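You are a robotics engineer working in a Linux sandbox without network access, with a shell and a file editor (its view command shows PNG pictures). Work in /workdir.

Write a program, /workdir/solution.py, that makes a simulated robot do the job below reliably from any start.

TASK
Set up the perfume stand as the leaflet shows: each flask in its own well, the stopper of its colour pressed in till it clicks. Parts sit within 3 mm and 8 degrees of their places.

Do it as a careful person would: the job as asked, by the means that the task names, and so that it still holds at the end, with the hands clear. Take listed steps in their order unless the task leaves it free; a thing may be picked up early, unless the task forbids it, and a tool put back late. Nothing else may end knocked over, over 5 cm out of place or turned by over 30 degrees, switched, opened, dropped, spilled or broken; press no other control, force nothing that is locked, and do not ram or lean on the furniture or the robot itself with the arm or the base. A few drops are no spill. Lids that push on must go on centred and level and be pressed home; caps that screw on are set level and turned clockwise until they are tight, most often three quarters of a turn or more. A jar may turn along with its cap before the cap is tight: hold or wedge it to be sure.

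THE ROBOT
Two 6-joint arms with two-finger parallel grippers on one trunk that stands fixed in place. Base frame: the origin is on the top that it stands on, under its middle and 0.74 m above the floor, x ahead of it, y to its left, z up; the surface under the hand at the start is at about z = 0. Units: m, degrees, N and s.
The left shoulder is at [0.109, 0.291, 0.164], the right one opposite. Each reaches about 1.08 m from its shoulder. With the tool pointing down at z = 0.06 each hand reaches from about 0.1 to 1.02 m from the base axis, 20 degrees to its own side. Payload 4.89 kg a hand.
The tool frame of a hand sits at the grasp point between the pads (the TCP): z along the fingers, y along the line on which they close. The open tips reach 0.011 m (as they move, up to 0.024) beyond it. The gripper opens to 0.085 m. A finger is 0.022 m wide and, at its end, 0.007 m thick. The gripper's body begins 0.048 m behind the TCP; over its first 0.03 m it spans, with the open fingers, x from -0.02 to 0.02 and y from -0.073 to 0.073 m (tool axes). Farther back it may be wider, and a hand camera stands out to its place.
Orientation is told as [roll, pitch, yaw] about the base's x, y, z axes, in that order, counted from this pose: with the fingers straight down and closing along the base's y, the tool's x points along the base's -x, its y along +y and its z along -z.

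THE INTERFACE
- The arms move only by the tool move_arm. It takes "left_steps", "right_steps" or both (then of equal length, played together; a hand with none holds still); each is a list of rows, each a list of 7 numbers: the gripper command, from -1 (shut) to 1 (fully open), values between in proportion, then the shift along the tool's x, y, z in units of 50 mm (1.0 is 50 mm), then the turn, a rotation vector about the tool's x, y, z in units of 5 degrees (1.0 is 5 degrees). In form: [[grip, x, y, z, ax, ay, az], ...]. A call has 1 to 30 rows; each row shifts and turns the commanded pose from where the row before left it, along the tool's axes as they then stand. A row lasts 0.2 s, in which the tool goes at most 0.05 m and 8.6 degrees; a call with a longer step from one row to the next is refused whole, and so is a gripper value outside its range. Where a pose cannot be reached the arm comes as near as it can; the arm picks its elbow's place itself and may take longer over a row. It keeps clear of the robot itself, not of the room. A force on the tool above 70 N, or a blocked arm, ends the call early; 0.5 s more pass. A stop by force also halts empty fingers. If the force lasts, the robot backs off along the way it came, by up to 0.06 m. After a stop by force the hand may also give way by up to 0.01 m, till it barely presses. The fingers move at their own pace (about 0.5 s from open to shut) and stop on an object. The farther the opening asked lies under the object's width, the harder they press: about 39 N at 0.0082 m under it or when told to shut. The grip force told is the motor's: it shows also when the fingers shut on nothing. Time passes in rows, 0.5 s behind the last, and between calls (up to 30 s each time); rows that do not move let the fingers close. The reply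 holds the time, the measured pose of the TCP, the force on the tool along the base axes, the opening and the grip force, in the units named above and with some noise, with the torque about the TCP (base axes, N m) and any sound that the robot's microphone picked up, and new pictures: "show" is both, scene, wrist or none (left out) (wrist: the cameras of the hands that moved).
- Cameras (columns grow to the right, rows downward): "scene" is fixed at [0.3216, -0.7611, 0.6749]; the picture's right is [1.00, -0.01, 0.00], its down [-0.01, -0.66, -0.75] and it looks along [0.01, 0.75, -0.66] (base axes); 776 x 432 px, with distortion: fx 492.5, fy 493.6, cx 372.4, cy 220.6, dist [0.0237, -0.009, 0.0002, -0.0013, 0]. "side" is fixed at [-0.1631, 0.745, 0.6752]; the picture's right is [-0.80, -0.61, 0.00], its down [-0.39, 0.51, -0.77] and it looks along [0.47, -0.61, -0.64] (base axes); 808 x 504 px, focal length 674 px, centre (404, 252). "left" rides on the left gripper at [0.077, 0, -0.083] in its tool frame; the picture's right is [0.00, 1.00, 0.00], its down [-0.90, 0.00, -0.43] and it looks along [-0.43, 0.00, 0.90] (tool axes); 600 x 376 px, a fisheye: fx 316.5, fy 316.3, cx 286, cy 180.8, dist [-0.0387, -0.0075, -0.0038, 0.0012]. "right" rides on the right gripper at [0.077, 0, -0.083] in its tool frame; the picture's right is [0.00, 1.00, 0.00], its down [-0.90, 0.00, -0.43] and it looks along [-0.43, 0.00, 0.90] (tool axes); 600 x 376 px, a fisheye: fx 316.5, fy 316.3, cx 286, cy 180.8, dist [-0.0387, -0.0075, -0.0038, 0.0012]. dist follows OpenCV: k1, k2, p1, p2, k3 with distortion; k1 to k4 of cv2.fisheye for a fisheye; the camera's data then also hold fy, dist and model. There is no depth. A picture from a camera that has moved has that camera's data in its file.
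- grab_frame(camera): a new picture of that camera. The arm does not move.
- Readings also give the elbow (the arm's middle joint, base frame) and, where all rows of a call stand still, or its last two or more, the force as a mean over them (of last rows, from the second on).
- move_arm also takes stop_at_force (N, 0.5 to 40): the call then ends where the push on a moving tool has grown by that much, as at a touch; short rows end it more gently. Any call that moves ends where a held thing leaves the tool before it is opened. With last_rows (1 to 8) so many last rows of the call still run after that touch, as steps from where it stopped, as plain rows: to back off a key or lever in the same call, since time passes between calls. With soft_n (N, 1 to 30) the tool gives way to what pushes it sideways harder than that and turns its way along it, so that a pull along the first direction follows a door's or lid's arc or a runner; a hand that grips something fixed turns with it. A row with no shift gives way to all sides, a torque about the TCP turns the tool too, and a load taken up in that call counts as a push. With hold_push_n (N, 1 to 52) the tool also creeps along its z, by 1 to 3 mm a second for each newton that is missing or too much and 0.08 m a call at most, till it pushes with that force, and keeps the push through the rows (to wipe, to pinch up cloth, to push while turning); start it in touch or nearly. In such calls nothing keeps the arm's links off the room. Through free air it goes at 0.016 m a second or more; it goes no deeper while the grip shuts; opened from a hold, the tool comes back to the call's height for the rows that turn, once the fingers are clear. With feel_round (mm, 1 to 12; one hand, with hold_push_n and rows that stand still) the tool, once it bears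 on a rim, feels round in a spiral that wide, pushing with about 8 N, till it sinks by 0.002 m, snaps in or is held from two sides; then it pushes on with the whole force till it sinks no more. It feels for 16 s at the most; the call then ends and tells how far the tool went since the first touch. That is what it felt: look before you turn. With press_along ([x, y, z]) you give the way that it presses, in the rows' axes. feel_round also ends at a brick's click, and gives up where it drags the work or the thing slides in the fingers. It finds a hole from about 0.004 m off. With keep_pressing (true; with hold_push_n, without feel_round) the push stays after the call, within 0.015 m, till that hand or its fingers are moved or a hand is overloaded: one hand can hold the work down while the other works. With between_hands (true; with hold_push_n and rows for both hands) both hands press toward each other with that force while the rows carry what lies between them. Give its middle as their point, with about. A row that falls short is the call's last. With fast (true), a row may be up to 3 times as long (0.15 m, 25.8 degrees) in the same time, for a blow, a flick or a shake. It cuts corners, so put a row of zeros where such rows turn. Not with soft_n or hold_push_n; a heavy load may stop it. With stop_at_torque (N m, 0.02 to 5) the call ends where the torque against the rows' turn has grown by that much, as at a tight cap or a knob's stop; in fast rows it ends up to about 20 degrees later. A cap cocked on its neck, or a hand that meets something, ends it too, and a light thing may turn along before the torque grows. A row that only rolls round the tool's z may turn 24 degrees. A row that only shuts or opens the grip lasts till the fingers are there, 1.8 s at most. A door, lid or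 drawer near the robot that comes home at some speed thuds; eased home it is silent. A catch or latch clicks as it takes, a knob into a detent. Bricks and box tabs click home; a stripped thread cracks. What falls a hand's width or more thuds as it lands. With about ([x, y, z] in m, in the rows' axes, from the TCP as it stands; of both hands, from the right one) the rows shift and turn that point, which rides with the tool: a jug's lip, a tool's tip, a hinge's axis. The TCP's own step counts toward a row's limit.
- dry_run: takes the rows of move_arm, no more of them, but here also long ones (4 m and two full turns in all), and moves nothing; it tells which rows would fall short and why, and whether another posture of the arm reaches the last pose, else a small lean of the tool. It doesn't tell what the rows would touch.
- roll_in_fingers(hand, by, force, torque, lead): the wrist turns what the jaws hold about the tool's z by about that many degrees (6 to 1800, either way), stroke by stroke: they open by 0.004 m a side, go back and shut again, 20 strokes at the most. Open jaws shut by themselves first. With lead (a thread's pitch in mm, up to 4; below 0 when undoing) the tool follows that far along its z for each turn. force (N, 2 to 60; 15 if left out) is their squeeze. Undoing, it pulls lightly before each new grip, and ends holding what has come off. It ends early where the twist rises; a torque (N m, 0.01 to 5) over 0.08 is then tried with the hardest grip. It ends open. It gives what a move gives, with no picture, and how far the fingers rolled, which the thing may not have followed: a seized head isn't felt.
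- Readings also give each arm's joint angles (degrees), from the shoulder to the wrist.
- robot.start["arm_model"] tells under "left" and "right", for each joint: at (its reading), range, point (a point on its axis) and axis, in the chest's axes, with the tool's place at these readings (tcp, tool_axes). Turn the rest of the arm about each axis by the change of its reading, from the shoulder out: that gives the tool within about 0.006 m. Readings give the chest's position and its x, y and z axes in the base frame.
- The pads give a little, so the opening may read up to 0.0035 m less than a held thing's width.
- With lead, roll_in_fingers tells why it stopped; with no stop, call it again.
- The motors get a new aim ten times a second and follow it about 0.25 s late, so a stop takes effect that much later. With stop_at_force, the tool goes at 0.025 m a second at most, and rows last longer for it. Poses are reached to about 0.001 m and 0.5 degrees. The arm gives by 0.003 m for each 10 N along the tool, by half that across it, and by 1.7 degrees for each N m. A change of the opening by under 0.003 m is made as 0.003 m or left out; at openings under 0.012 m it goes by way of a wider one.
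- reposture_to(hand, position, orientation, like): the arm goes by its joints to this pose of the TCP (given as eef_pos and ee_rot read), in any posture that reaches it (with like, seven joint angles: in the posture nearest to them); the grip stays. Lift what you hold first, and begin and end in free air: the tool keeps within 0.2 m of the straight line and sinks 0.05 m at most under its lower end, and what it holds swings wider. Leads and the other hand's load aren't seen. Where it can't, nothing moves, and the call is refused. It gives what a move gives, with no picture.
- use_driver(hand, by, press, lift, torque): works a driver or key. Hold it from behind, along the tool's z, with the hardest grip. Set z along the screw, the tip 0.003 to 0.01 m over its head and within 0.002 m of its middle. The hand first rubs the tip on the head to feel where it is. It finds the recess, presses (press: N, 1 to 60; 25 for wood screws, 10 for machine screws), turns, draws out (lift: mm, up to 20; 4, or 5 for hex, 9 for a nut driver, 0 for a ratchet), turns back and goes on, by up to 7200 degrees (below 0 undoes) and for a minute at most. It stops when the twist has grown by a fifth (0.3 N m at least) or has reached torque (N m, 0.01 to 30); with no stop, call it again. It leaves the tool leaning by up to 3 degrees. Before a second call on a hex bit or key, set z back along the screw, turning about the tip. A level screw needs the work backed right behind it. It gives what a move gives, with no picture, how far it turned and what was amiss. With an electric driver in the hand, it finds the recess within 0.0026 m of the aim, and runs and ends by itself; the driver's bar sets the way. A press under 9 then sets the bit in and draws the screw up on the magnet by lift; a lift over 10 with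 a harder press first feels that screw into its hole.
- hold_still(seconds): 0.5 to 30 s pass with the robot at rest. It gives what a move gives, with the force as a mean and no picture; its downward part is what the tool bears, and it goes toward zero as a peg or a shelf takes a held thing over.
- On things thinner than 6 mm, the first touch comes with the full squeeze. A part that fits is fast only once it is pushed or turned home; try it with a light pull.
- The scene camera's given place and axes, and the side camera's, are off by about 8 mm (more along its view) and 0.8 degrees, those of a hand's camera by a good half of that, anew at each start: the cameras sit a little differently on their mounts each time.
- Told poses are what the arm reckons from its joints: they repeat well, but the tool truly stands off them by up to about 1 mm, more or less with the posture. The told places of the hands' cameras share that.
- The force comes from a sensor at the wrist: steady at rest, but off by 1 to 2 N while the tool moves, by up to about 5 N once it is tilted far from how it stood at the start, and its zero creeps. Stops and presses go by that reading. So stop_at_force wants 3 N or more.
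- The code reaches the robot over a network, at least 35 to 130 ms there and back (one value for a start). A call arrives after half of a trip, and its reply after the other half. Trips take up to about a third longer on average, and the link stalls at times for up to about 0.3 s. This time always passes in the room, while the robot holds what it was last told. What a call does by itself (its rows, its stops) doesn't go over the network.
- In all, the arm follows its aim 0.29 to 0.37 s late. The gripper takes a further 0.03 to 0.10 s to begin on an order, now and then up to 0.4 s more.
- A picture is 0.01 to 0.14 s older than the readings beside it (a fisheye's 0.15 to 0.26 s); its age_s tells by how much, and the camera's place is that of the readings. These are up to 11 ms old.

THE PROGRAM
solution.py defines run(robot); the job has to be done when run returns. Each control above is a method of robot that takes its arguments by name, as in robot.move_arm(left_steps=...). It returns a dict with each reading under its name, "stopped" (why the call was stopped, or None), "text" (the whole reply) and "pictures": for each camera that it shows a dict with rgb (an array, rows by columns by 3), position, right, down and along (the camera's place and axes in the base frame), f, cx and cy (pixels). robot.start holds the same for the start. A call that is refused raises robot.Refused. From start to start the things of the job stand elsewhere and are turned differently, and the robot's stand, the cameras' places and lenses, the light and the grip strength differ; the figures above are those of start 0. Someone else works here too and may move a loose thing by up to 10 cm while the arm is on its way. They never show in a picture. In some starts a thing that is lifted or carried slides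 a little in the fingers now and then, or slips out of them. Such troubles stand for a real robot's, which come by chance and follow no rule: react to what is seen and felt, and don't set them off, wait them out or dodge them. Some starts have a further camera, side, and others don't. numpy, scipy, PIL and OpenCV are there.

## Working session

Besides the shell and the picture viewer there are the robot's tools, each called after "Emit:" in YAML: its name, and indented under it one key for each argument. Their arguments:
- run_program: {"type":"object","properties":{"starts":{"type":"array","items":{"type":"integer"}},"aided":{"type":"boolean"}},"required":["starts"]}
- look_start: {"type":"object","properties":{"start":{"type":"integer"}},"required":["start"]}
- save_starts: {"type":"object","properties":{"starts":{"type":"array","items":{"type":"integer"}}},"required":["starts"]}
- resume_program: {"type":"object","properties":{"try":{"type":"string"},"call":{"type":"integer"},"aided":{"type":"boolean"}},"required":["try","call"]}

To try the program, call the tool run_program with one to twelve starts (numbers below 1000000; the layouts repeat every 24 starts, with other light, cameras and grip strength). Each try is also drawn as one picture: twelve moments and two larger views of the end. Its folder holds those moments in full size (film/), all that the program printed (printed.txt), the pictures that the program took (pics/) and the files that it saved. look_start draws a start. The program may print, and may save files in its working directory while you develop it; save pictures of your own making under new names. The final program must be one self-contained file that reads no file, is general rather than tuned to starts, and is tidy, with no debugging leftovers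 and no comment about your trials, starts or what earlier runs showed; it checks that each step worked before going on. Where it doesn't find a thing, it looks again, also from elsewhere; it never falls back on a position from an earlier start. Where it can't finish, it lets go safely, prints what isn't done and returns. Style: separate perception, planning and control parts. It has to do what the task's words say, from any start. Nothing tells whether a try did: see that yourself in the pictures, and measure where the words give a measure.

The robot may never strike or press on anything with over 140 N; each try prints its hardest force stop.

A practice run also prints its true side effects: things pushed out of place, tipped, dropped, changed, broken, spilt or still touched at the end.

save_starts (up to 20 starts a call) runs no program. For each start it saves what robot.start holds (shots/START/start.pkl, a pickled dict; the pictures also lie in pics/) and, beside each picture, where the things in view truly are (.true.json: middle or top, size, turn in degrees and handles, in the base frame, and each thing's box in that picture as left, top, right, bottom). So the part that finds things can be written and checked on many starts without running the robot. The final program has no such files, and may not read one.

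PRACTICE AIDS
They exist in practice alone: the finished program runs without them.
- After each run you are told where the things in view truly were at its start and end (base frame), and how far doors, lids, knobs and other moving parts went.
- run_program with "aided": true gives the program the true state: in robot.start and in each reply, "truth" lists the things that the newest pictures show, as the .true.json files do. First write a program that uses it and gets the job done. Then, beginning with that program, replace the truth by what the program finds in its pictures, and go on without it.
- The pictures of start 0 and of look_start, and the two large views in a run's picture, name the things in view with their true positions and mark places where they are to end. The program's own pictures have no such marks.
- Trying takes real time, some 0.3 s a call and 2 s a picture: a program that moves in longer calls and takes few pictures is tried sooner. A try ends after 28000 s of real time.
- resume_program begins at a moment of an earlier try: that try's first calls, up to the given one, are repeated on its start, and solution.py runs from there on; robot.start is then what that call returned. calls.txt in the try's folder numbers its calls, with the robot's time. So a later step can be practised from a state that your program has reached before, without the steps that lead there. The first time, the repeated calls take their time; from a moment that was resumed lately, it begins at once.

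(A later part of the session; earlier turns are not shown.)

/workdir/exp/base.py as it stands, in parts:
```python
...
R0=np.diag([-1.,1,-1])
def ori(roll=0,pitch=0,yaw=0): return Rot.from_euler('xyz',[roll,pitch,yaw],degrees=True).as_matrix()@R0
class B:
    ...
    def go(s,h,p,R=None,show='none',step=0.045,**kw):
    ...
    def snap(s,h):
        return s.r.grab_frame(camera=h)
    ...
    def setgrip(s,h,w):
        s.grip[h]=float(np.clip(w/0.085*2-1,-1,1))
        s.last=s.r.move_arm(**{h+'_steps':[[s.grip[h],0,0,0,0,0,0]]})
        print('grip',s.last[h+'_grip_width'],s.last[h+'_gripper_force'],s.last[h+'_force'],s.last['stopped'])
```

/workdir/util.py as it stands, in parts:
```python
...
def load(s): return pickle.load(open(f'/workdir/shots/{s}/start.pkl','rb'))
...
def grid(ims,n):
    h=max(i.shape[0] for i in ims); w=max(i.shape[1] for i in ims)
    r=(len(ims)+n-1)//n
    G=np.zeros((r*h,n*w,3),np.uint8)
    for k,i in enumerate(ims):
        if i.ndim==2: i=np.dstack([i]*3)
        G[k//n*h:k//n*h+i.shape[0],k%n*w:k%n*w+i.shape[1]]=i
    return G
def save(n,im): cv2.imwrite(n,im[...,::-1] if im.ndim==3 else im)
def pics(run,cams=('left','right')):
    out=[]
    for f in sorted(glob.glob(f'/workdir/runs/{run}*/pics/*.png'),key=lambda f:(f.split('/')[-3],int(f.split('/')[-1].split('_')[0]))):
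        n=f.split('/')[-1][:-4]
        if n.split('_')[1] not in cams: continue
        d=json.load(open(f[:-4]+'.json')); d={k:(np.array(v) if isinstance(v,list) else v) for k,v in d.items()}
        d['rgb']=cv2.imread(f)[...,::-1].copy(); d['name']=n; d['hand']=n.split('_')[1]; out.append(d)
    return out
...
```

View /workdir/v/a.png

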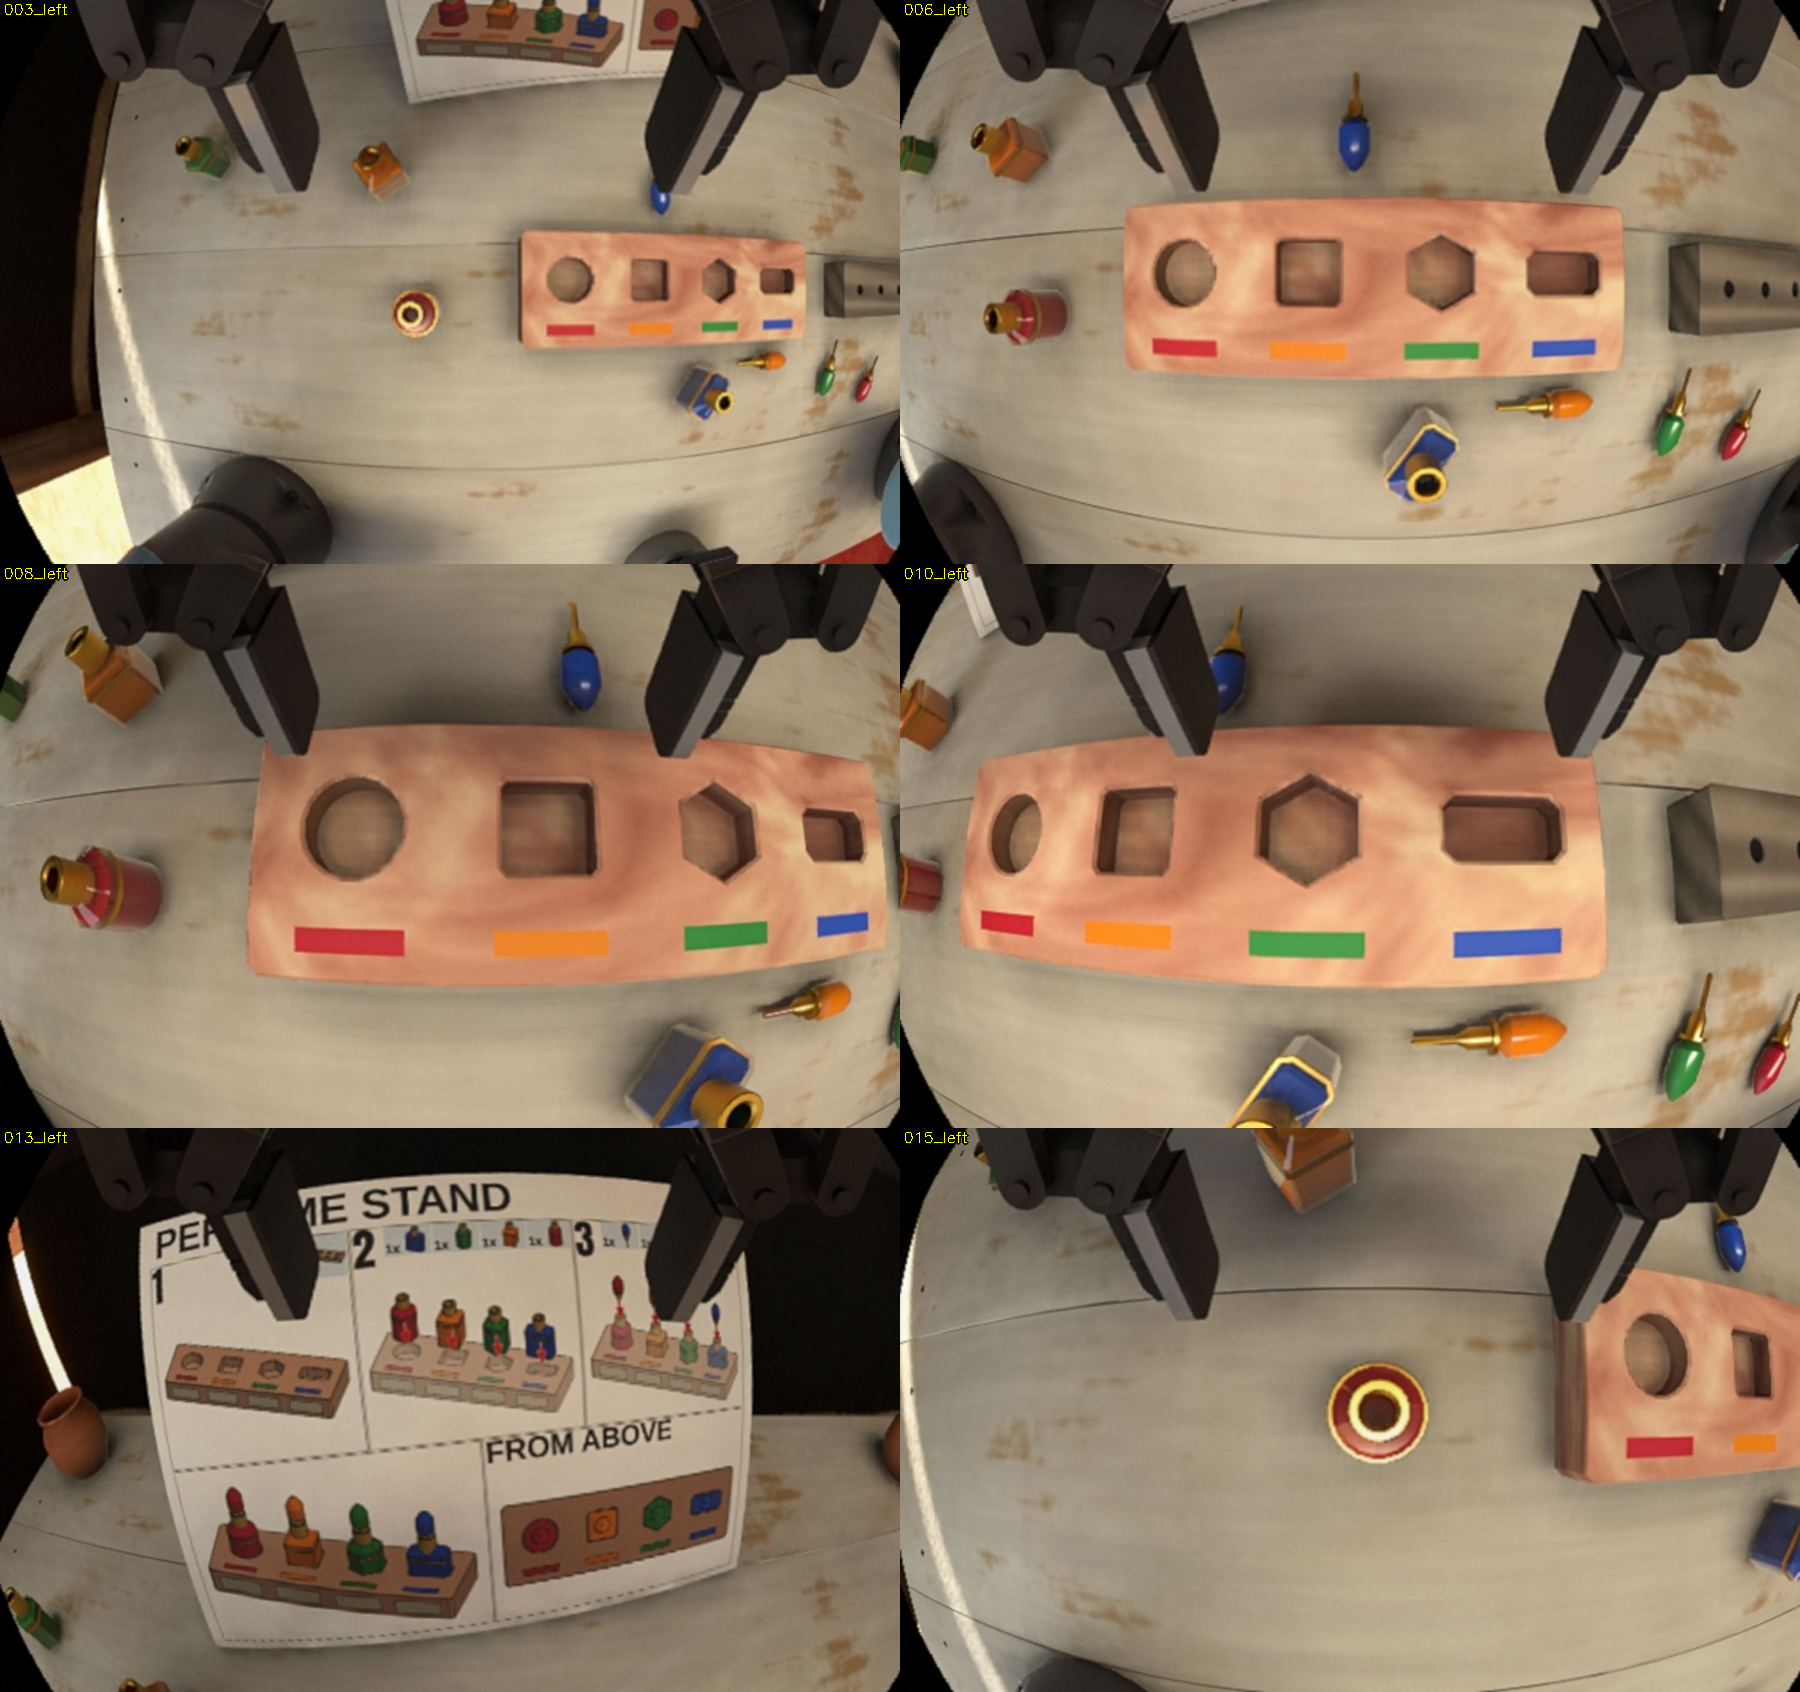

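View /workdir/v/b.png

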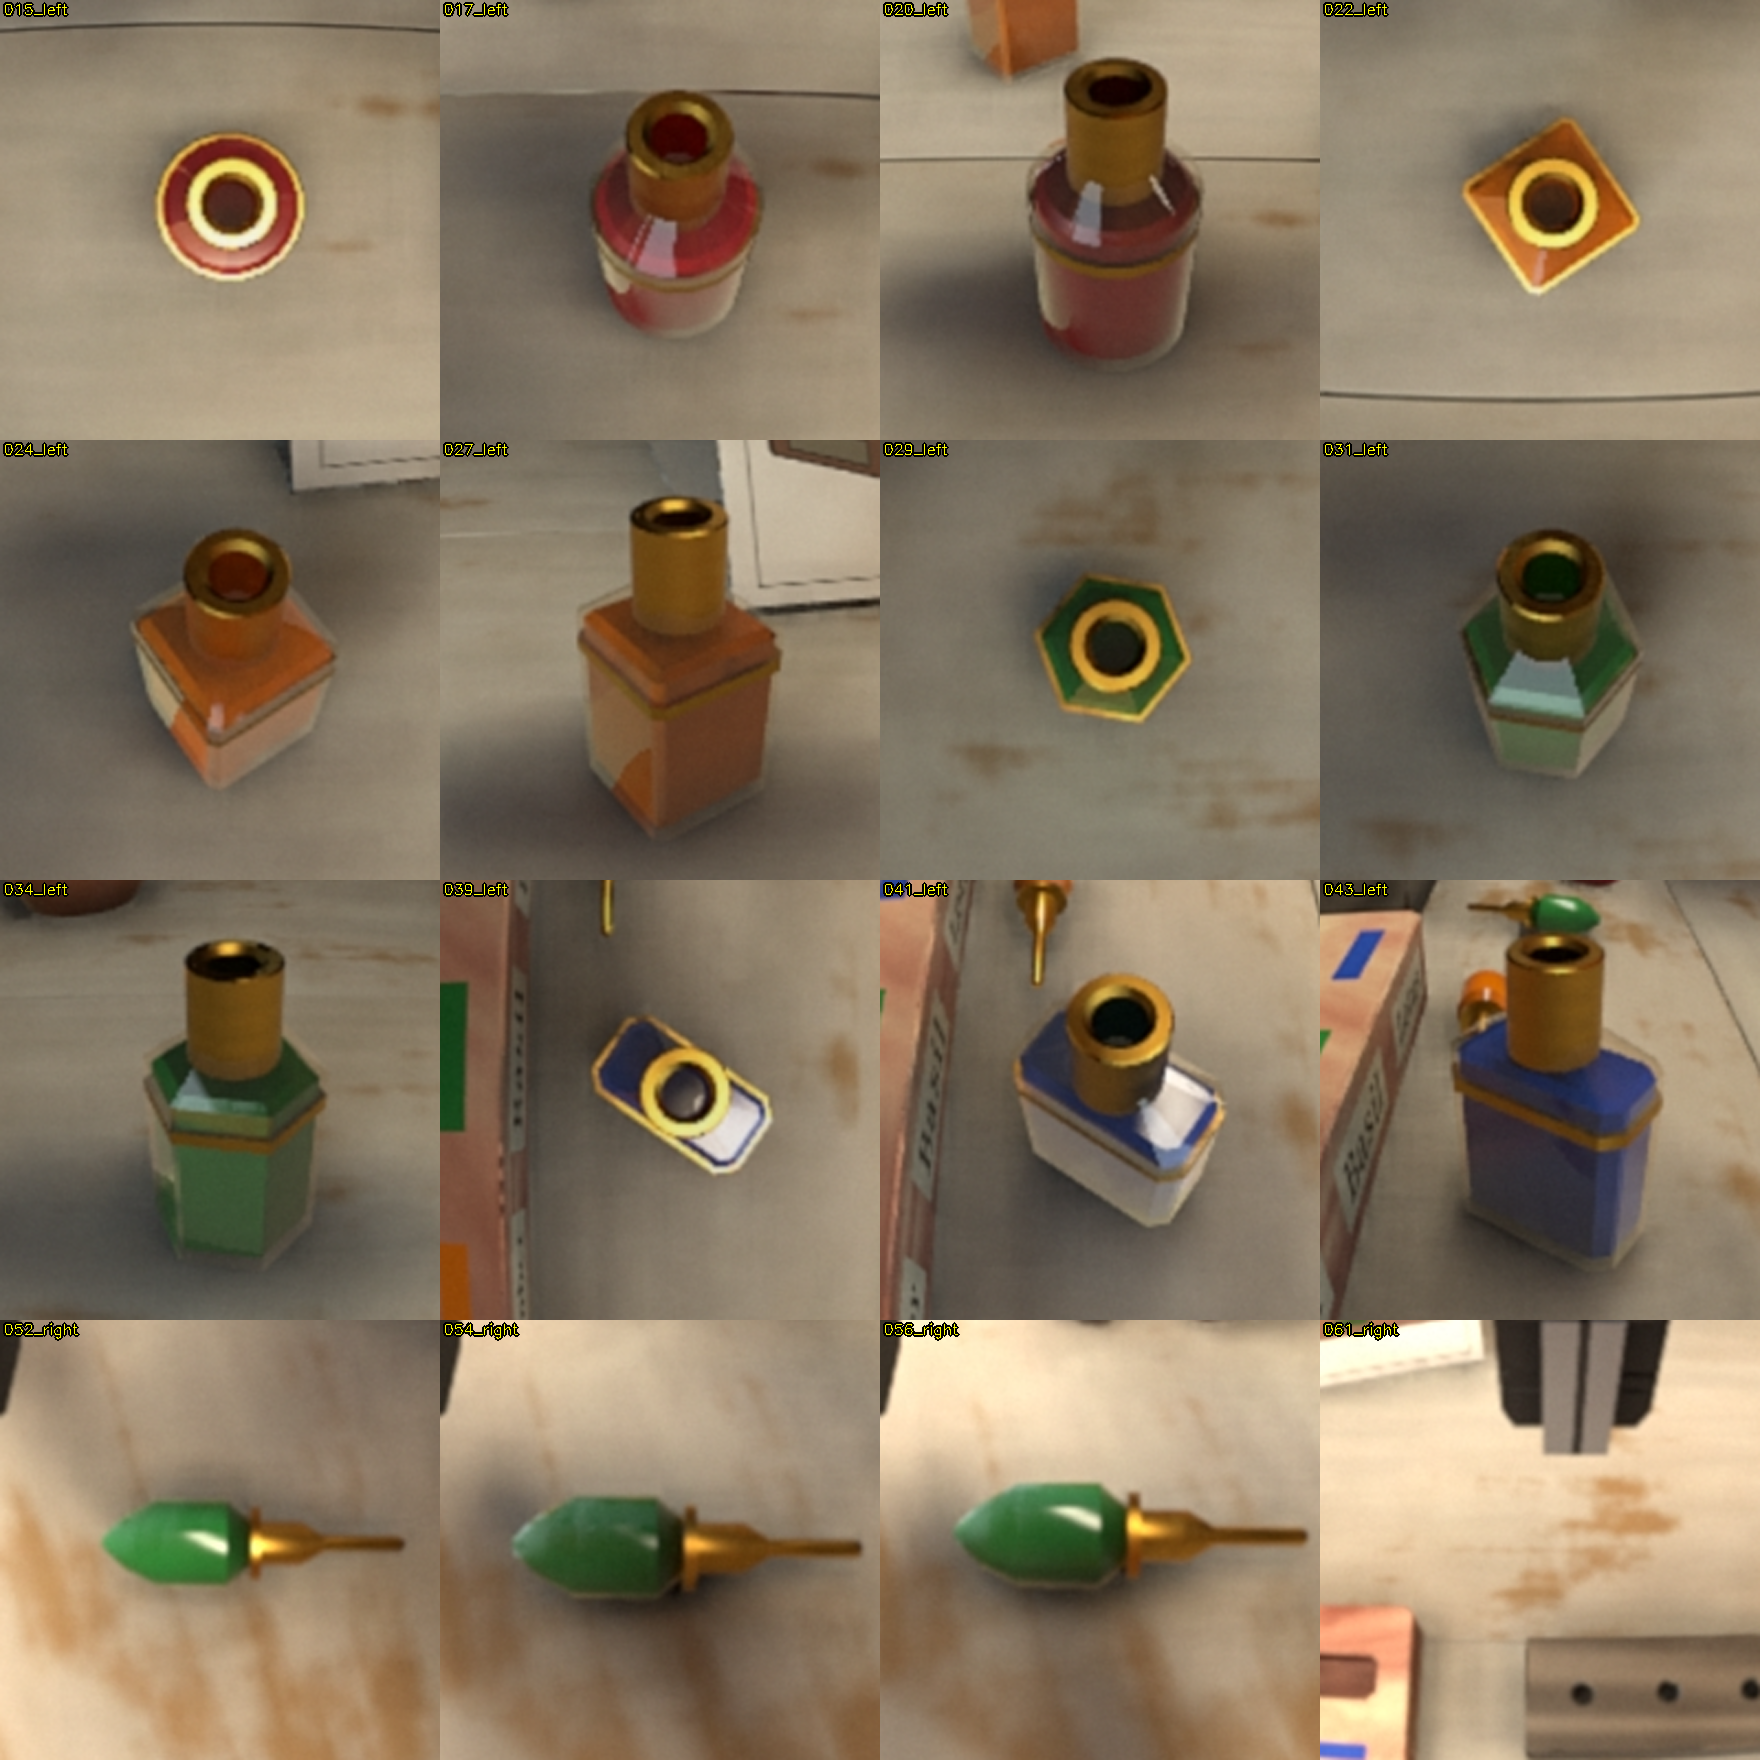

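```bash
cd /workdir; cat > exp/cam.py <<'E'
import numpy as np, cv2
from scipy.spatial.transform import Rotation as Rot
class Cam:
    def __init__(s,p,corr=np.zeros(6)):
        s.p=p; s.rgb=p['rgb']
        R=np.stack([p['right'],p['down'],p['along']],1); u,_,v=np.linalg.svd(R); s.R0=u@v; s.c0=np.array(p['position'])
        s.f=np.array([p['f'],p['fy']]); s.c=np.array([p['cx'],p['cy']]); s.k=np.array(p['dist']); s.set(corr)
    def set(s,corr):
        s.R=s.R0@Rot.from_rotvec(corr[3:]).as_matrix(); s.pos=s.c0+s.R0@corr[:3]; return s
    def proj(s,X):
        q=(np.asarray(X)-s.pos)@s.R; r=np.hypot(q[...,0],q[...,1])+1e-12; t=np.arctan2(r,q[...,2]); t2=t*t; k=s.k
        td=t*(1+t2*(k[0]+t2*(k[1]+t2*(k[2]+t2*k[3]))))
        return q[...,:2]*(td/r)[...,None]*s.f+s.c
    def ray(s,uv):
        m=(np.asarray(uv,float)-s.c)/s.f; td=np.linalg.norm(m,axis=-1)+1e-12; t=td.copy(); k=s.k
        for _ in range(12):
            t2=t*t; t=td/(1+t2*(k[0]+t2*(k[1]+t2*(k[2]+t2*k[3]))))
        return np.concatenate([m*(np.sin(t)/td)[...,None],np.cos(t)[...,None]],-1)@s.R.T
    def onz(s,uv,z):
        d=s.ray(uv); return s.pos+d*((z-s.pos[2])/d[...,2])[...,None]
    def sample(s,X):
        uv=s.proj(X).astype(np.float32); return cv2.remap(s.rgb,uv[...,0],uv[...,1],cv2.INTER_CUBIC)
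    def plane(s,o,a,b,na,nb,res):
        A,Bb=np.meshgrid((np.arange(na)-(na-1)/2)*res,(np.arange(nb)-(nb-1)/2)*res)
        return s.sample(np.array(o)+A[...,None]*np.array(a)+Bb[...,None]*np.array(b))
E
cat > exp/ba.py <<'E'
import sys; sys.path[:0]=['/workdir','/workdir/exp']
from util import *; from cam import *
from scipy.optimize import least_squares
P=[p for p in pics('003') if p['hand']=='left' and p['name'] not in('000_left','013_left')]
C=[Cam(p) for p in P]
corr=np.zeros(6)
# patch matching on table & stand top
def patches(corr):
    obs=[]
    for c in C: c.set(corr)
    pts=[(x,y,0) for x in np.arange(0.0,0.5,0.03) for y in np.arange(-0.3,0.6,0.03) if not(0.2<x<0.39 and y<0.2) and min(np.hypot(x-a,y-b) for a,b in[(.281,.25),(.4,.282),(.428,.461),(.206,0),(.4,.03),(.213,-.193),(.19,-.275)])>0.08]
    pts+=[(0.268,0.02+y,0.036) for y in np.arange(-0.125,0.126,0.0125)]
    for X in pts:
        X=np.array(X); ims=[]
        for i,c in enumerate(C):
            uv=c.proj(X); d=X-c.pos
            if 50<uv[0]<540 and 35<uv[1]<225 and -d[2]/np.linalg.norm(d)>0.6:
                im=c.plane(X,[0,1,0],[1,0,0],80,44 if X[2] else 80,0.0005).astype(np.float32)
                g=np.log(im+10); g=g[...,0]-g[...,2]; g-=cv2.GaussianBlur(g,(0,0),10)
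                ims.append((i,g))
        for a in range(len(ims)):
            for b in range(a):
                r=cv2.matchTemplate(ims[a][1],ims[b][1][8:-8,8:-8],cv2.TM_CCOEFF_NORMED)
                r=cv2.resize(r,None,fx=8,fy=8,interpolation=cv2.INTER_CUBIC)
                _,m,_,l=cv2.minMaxLoc(r)
                if m>0.85 and 4<min(l) and max(l)<130:
                    d=((np.array(l)+.5)/8-.5-8)*0.0005
                    obs.append((ims[a][0],C[ims[a][0]].proj(X+[d[1],d[0],0]),ims[b][0],C[ims[b][0]].proj(X),X[2]))
    return obs
for it in range(3):
    obs=patches(corr)
    I=np.array([[o[0],o[2]] for o in obs]); U=np.array([[o[1],o[3]] for o in obs]); Z=np.array([[o[4]]*2 for o in obs])
    def res(x):
        G=np.zeros(I.shape+(3,))
        for i,c in enumerate(C):
            c.set(x[:6]); m=I==i; G[m]=c.onz(U[m],Z[m]+x[6])
        return (G[:,0]-G[:,1])[:,:2].ravel()*1000
    r=least_squares(res,np.r_[corr,0],loss='cauchy',f_scale=0.5,x_scale=0.001); corr=r.x[:6]
    print(len(obs),r.x[:3]*1000,np.degrees(r.x[3:6]),r.x[6]*1000,np.median(abs(res(np.zeros(7)))),np.median(abs(r.fun)))
np.save('exp/corr5left.npy',corr)
ims=[]
for c in C[1:4]:
    im=c.set(corr).plane([0.3,0.02,0.036+r.x[6]],[0,-1,0],[-1,0,0],1601,551,0.0002)
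    im[25::50,::4]=0; im[::4,0::50]=0; im[275]=0; im[:,800]=0
    ims.append(im)
save('v/a.png',grid(ims,1))
E
python3 exp/ba.py
```

```text
161 [ 3.18202205 -2.48647152  6.0756206 ] [-0.19375008  0.32786888 -0.09923808] -0.2221588143985603 0.8437500000558623 0.20522343317217612
339 [ 3.24391769 -2.62831718  6.82592056] [-0.19961246  0.40857695 -0.10085753] -0.08828656602949309 1.9447737829242258 0.24734460989175303
337 [ 3.2342087  -2.66929882  6.87214335] [-0.20196344  0.40851003 -0.10157775] -0.12406822064713388 1.9786010042721625 0.2340540443244235
```

View /workdir/v/a.png

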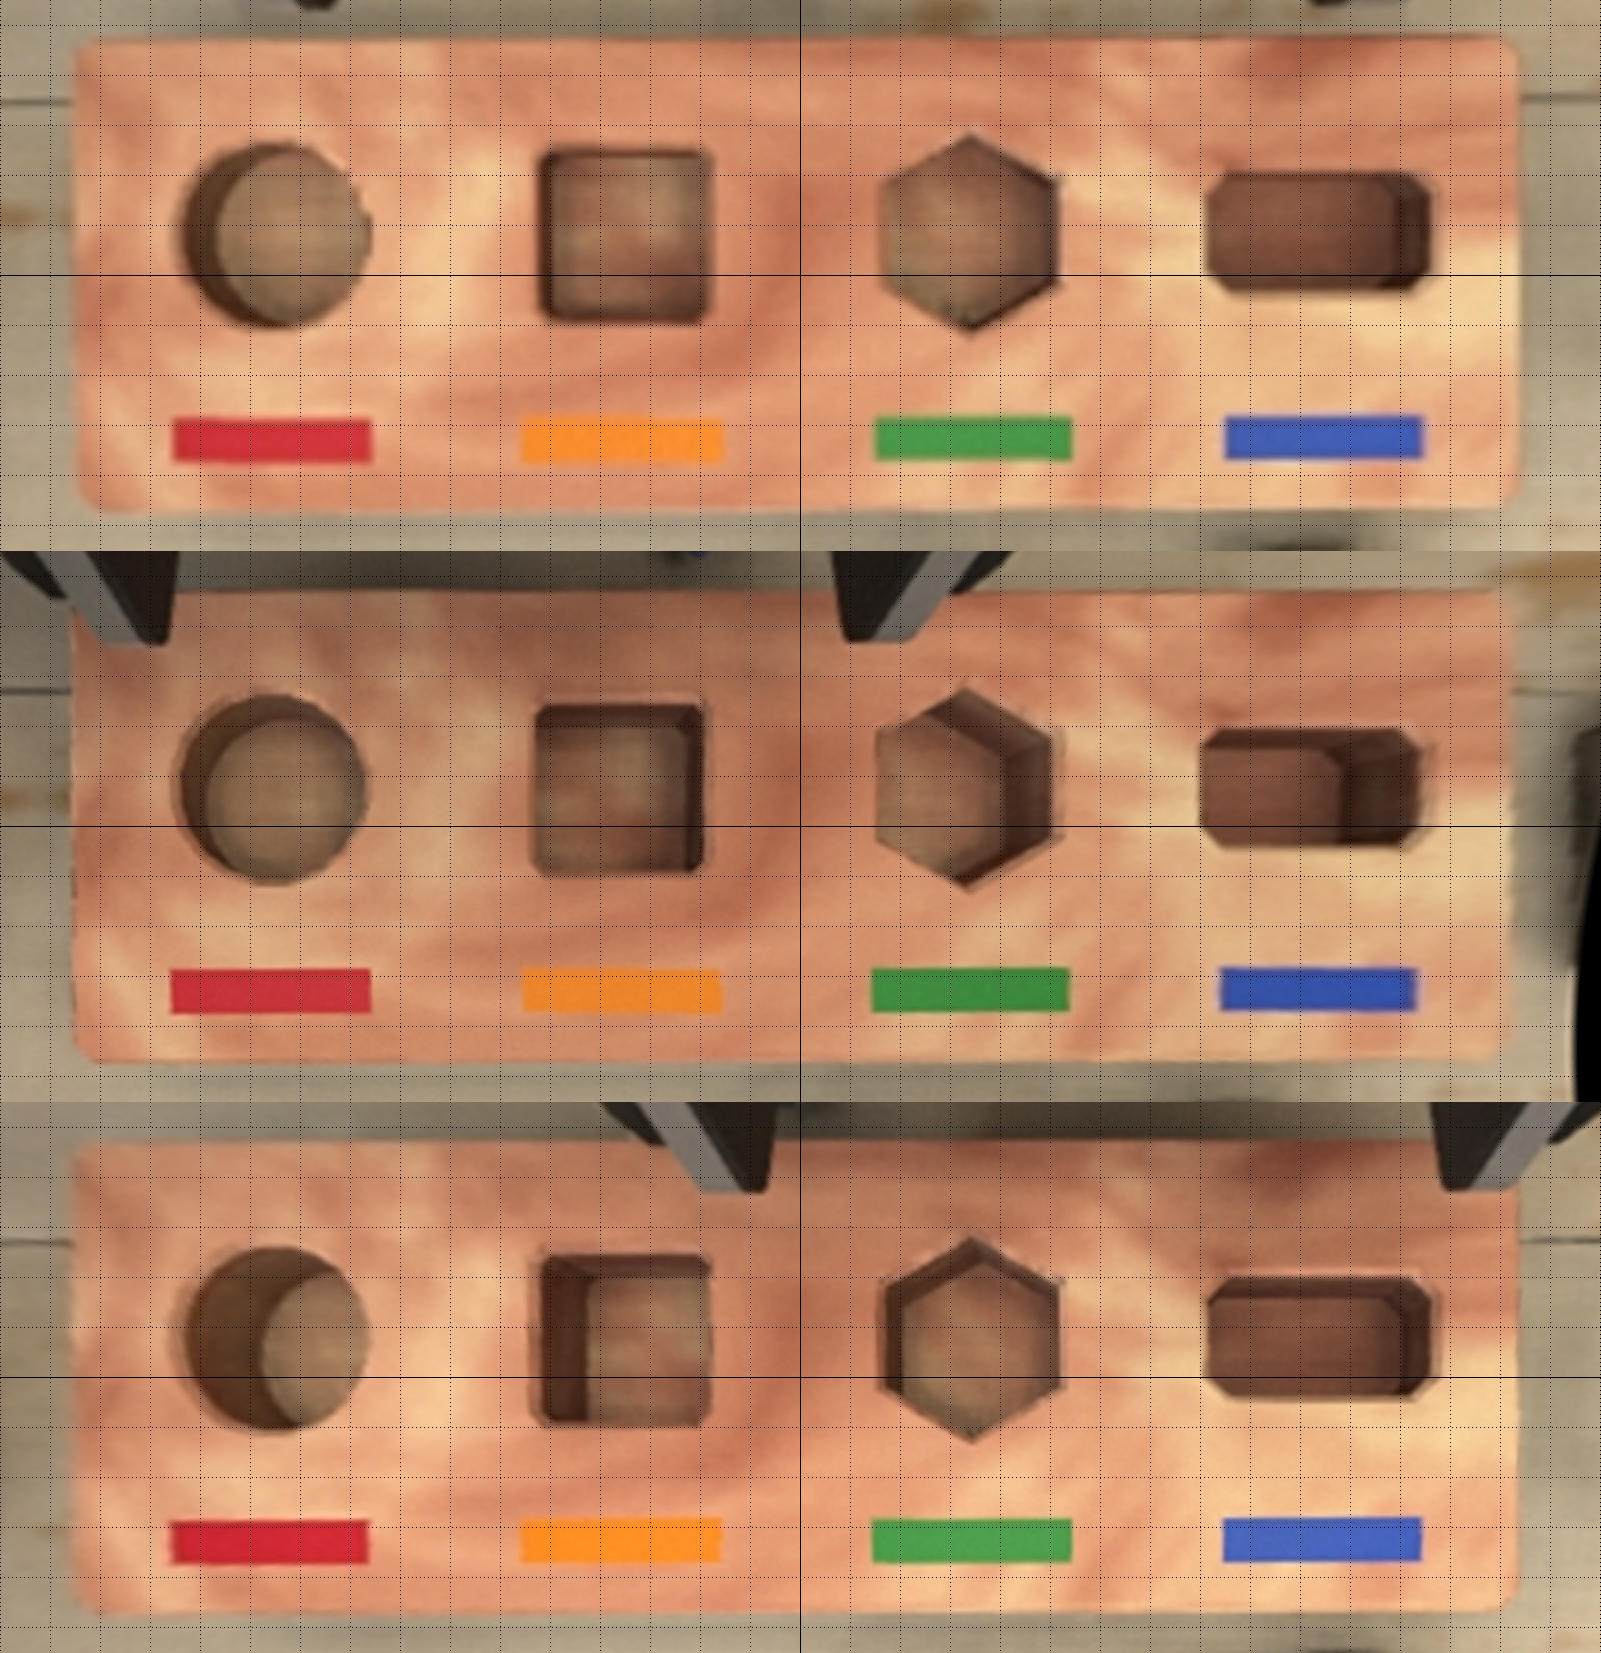

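```bash
cd /workdir; cat > exp/m2.py <<'E'
import sys; sys.path[:0]=['/workdir','/workdir/exp']
from util import *; from cam import *
corr=np.load('exp/corr5left.npy')
P={p['name']:p for p in pics('003')}
ims=[]
def g(im):
    im=im.copy(); h,w=im.shape[:2]
    im[(h//2)%50::50,::4]=(0,255,255); im[::4,(w//2)%50::50]=(0,255,255); im[h//2,::2]=255; im[::2,w//2]=255; return im
T=[([.281,.25],-53,'015','020'),([.4,.282],-56,'022','027'),([.428,.461],-69,'029','034'),([.206,-.005],-35,'039','043')]
for z in (0.07,0.04):
  for t,y,a,b in T:
    y=np.radians(y); c=Cam(P[a+'_left'],corr)
    ims.append(g(c.plane([*t,z],[np.cos(y),np.sin(y),0],[np.sin(y),-np.cos(y),0],501,501,0.0001)))
for t,y,a,b in T:
    c=Cam(P[b+'_left'],corr); d=np.r_[t-c.pos[:2],0]; d/=np.linalg.norm(d)
    ims.append(g(c.plane([*t,0.04],[d[1],-d[0],0],[0,0,-1],501,501,0.0002)))
save('v/a.png',grid(ims,4))
ims=[]
for n in ('052_right','054_right'):
    y=np.radians(-17); ims.append(g(Cam(P[n]).plane([.213,-.193,.0095],[np.cos(y),np.sin(y),0],[np.sin(y),-np.cos(y),0],901,301,0.0001)))
y=np.radians(91); ims.append(g(Cam(P['010_left'],corr).plane([.228,-.086,.0095],[np.cos(y),np.sin(y),0],[np.sin(y),-np.cos(y),0],901,301,0.0001)))
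save('v/b.png',grid(ims,1))
E
python3 exp/m2.py
```

```text
(no output)
```

View /workdir/v/a.png

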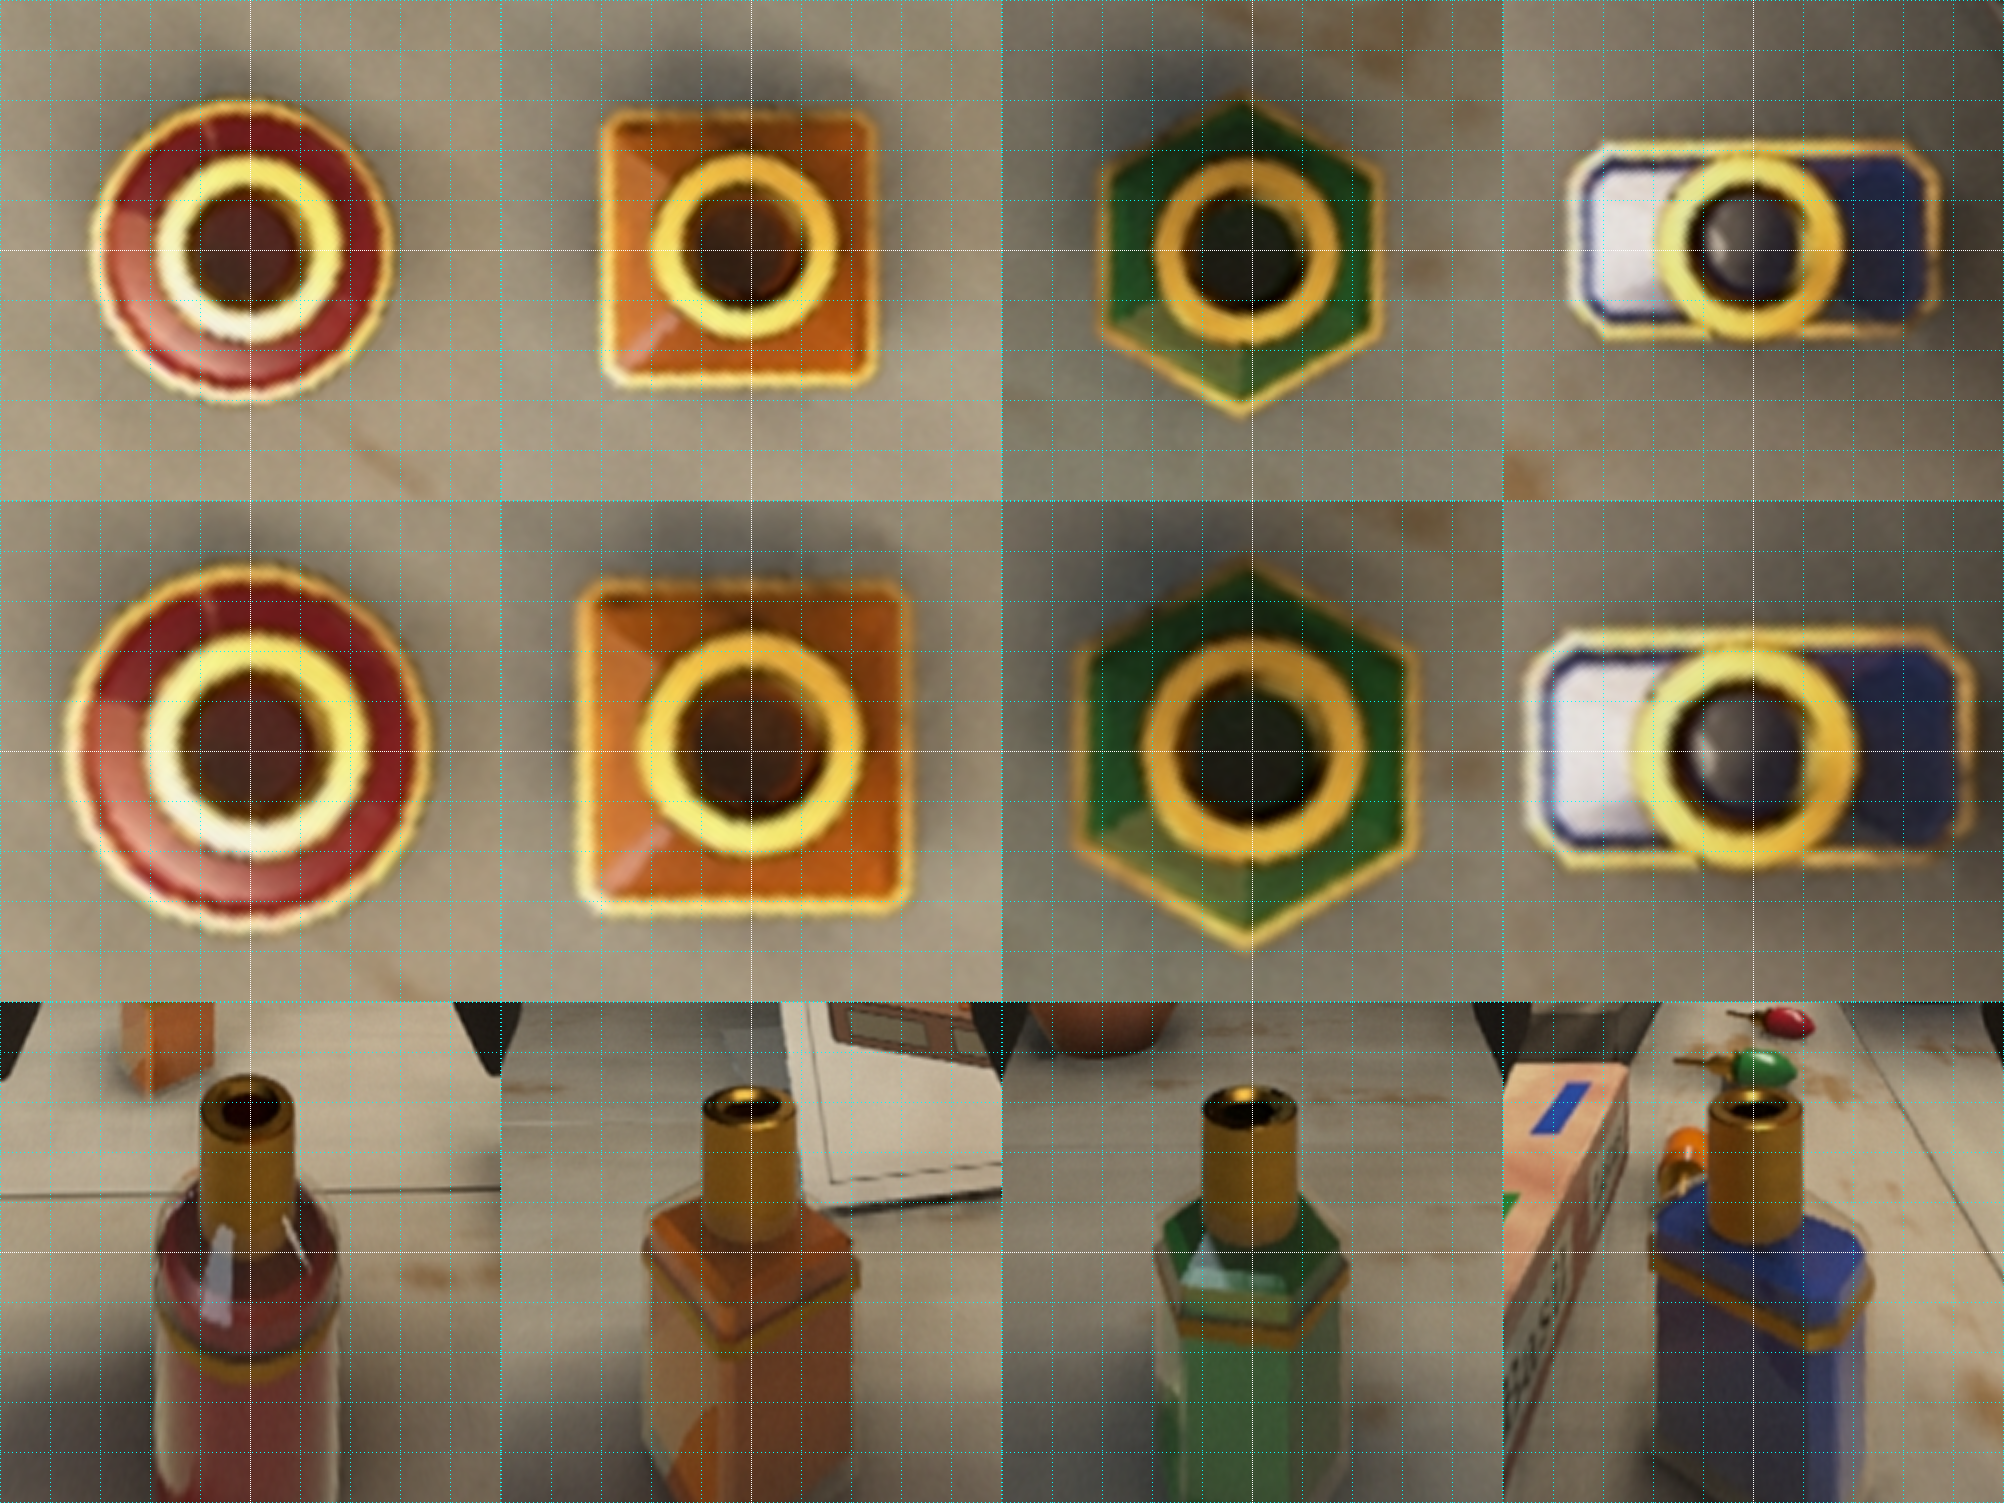

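View /workdir/v/b.png

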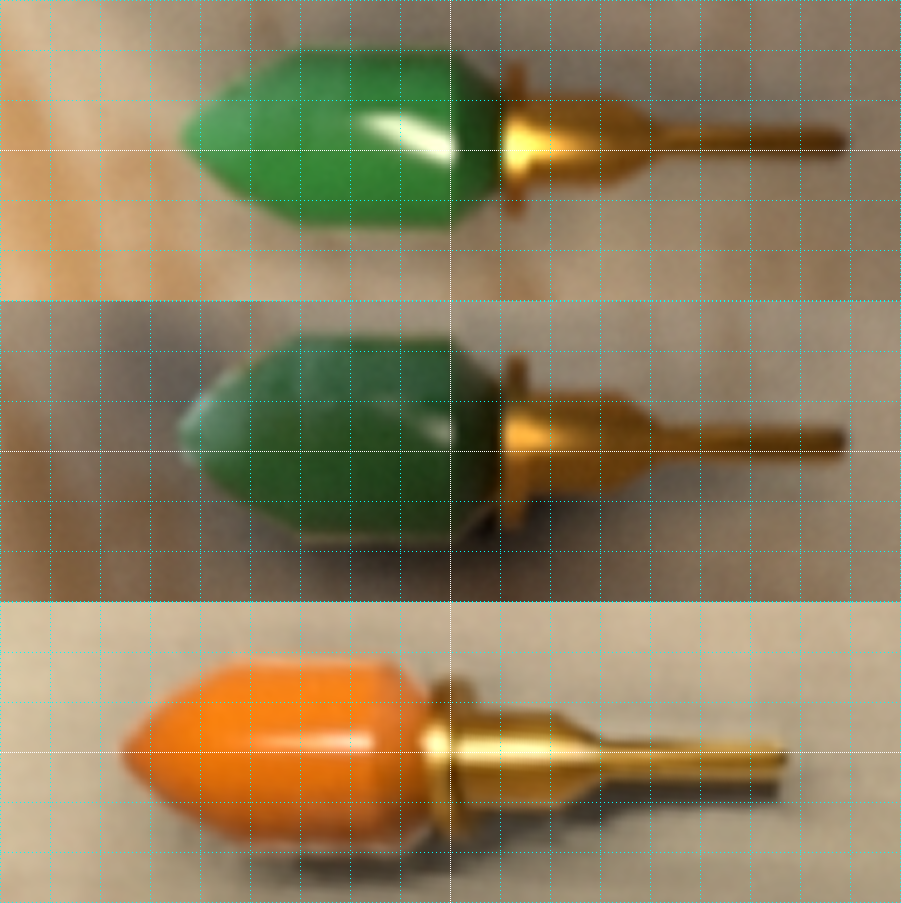

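```bash
cd /workdir; cat exp/base.py - > solution.py <<'E'
def tr(r,*names):
    for t in r.get('truth',[]):
        if any(n in t['name'] for n in names): print('   TRUE',t['name'],t['centre'],t['yaw'],t['tilt'],t['foot_top_z'])
def run(robot):
    b=B(robot)
    b.go('right',[0.45,-0.45,0.35])
    for n,t,y0,w,y1,off in (('red',[.281,.25],0,[.308,.125],0,[0,0]),('orange',[.4,.282],0,[.308,.055],-34,[0.0015,0]),('green',[.428,.461],0,[.308,-.015],-25,[0,0.0015]),('blue',[.206,-.005],-35,[.308,-.085],-90,[0,0])):
        h='left'; print('=====',n)
        b.go(h,[*t,0.2],ori(0,0,y0)); b.setgrip(h,0.04); tr(b.snap(h),n+' flask')
        b.go(h,[*t,0.076],ori(0,0,y0),step=0.03); b.snap(h); b.setgrip(h,0); tr(b.snap(h),n+' flask')
        b.go(h,[*t,0.19],ori(0,0,y0)); w=np.add(w,off)
        b.go(h,[*w,0.19],ori(0,0,y1)); b.go(h,[*w,0.118],ori(0,0,y1),step=0.02); 
        for i in range(2):
            b.last=robot.hold_still(seconds=0.5); print(b.last[h+'_eef_pos'],b.last[h+'_ee_rot'],b.last[h+'_force'])
        tr(b.snap(h),n+' flask')
        b.go(h,[*w,0.085],ori(0,0,y1),step=0.003,stop_at_force=5); tr(b.snap(h),n+' flask','stand')
        b.setgrip(h,0.04); b.go(h,[*w,0.2]); tr(b.snap(h),n+' flask')
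    b.go(h,[.4,.4,.3],ori())
    h='right'
    b.go(h,[.3875,.032,.25],ori()); b.setgrip(h,0.035)
    b.go(h,[.3875,.032,.2],ori()); b.snap(h)
    b.go(h,[.25,-.19,.2],ori(0,0,-17+180-90))
    t=np.array([.213,-.193])-0.0135*np.array([np.cos(-.297),np.sin(-.297)])
    b.go(h,[*t,.2],ori(0,0,163)); b.go(h,[*t,.04],ori(0,0,163));  tr(b.snap(h),'green st')
    b.go(h,[*t,.015],ori(0,0,163),step=0.003,stop_at_force=4)
    b.go(h,[*t,.026],ori(0,0,163)); b.setgrip(h,0); tr(b.snap(h),'green st')
    b.go(h,[*t,.15]); b.go(h,[.42,-.25,.15],ori(0,0,60)); b.go(h,[.42,-.25,.04]); b.go(h,[.42,-.25,.0265],step=0.004); b.setgrip(h,0.035); b.go(h,[.42,-.25,.12]); tr(b.snap(h),'green st')
    robot.hold_still(seconds=3); tr(b.snap(h),'green st')
E
```

```text
(no output)
```

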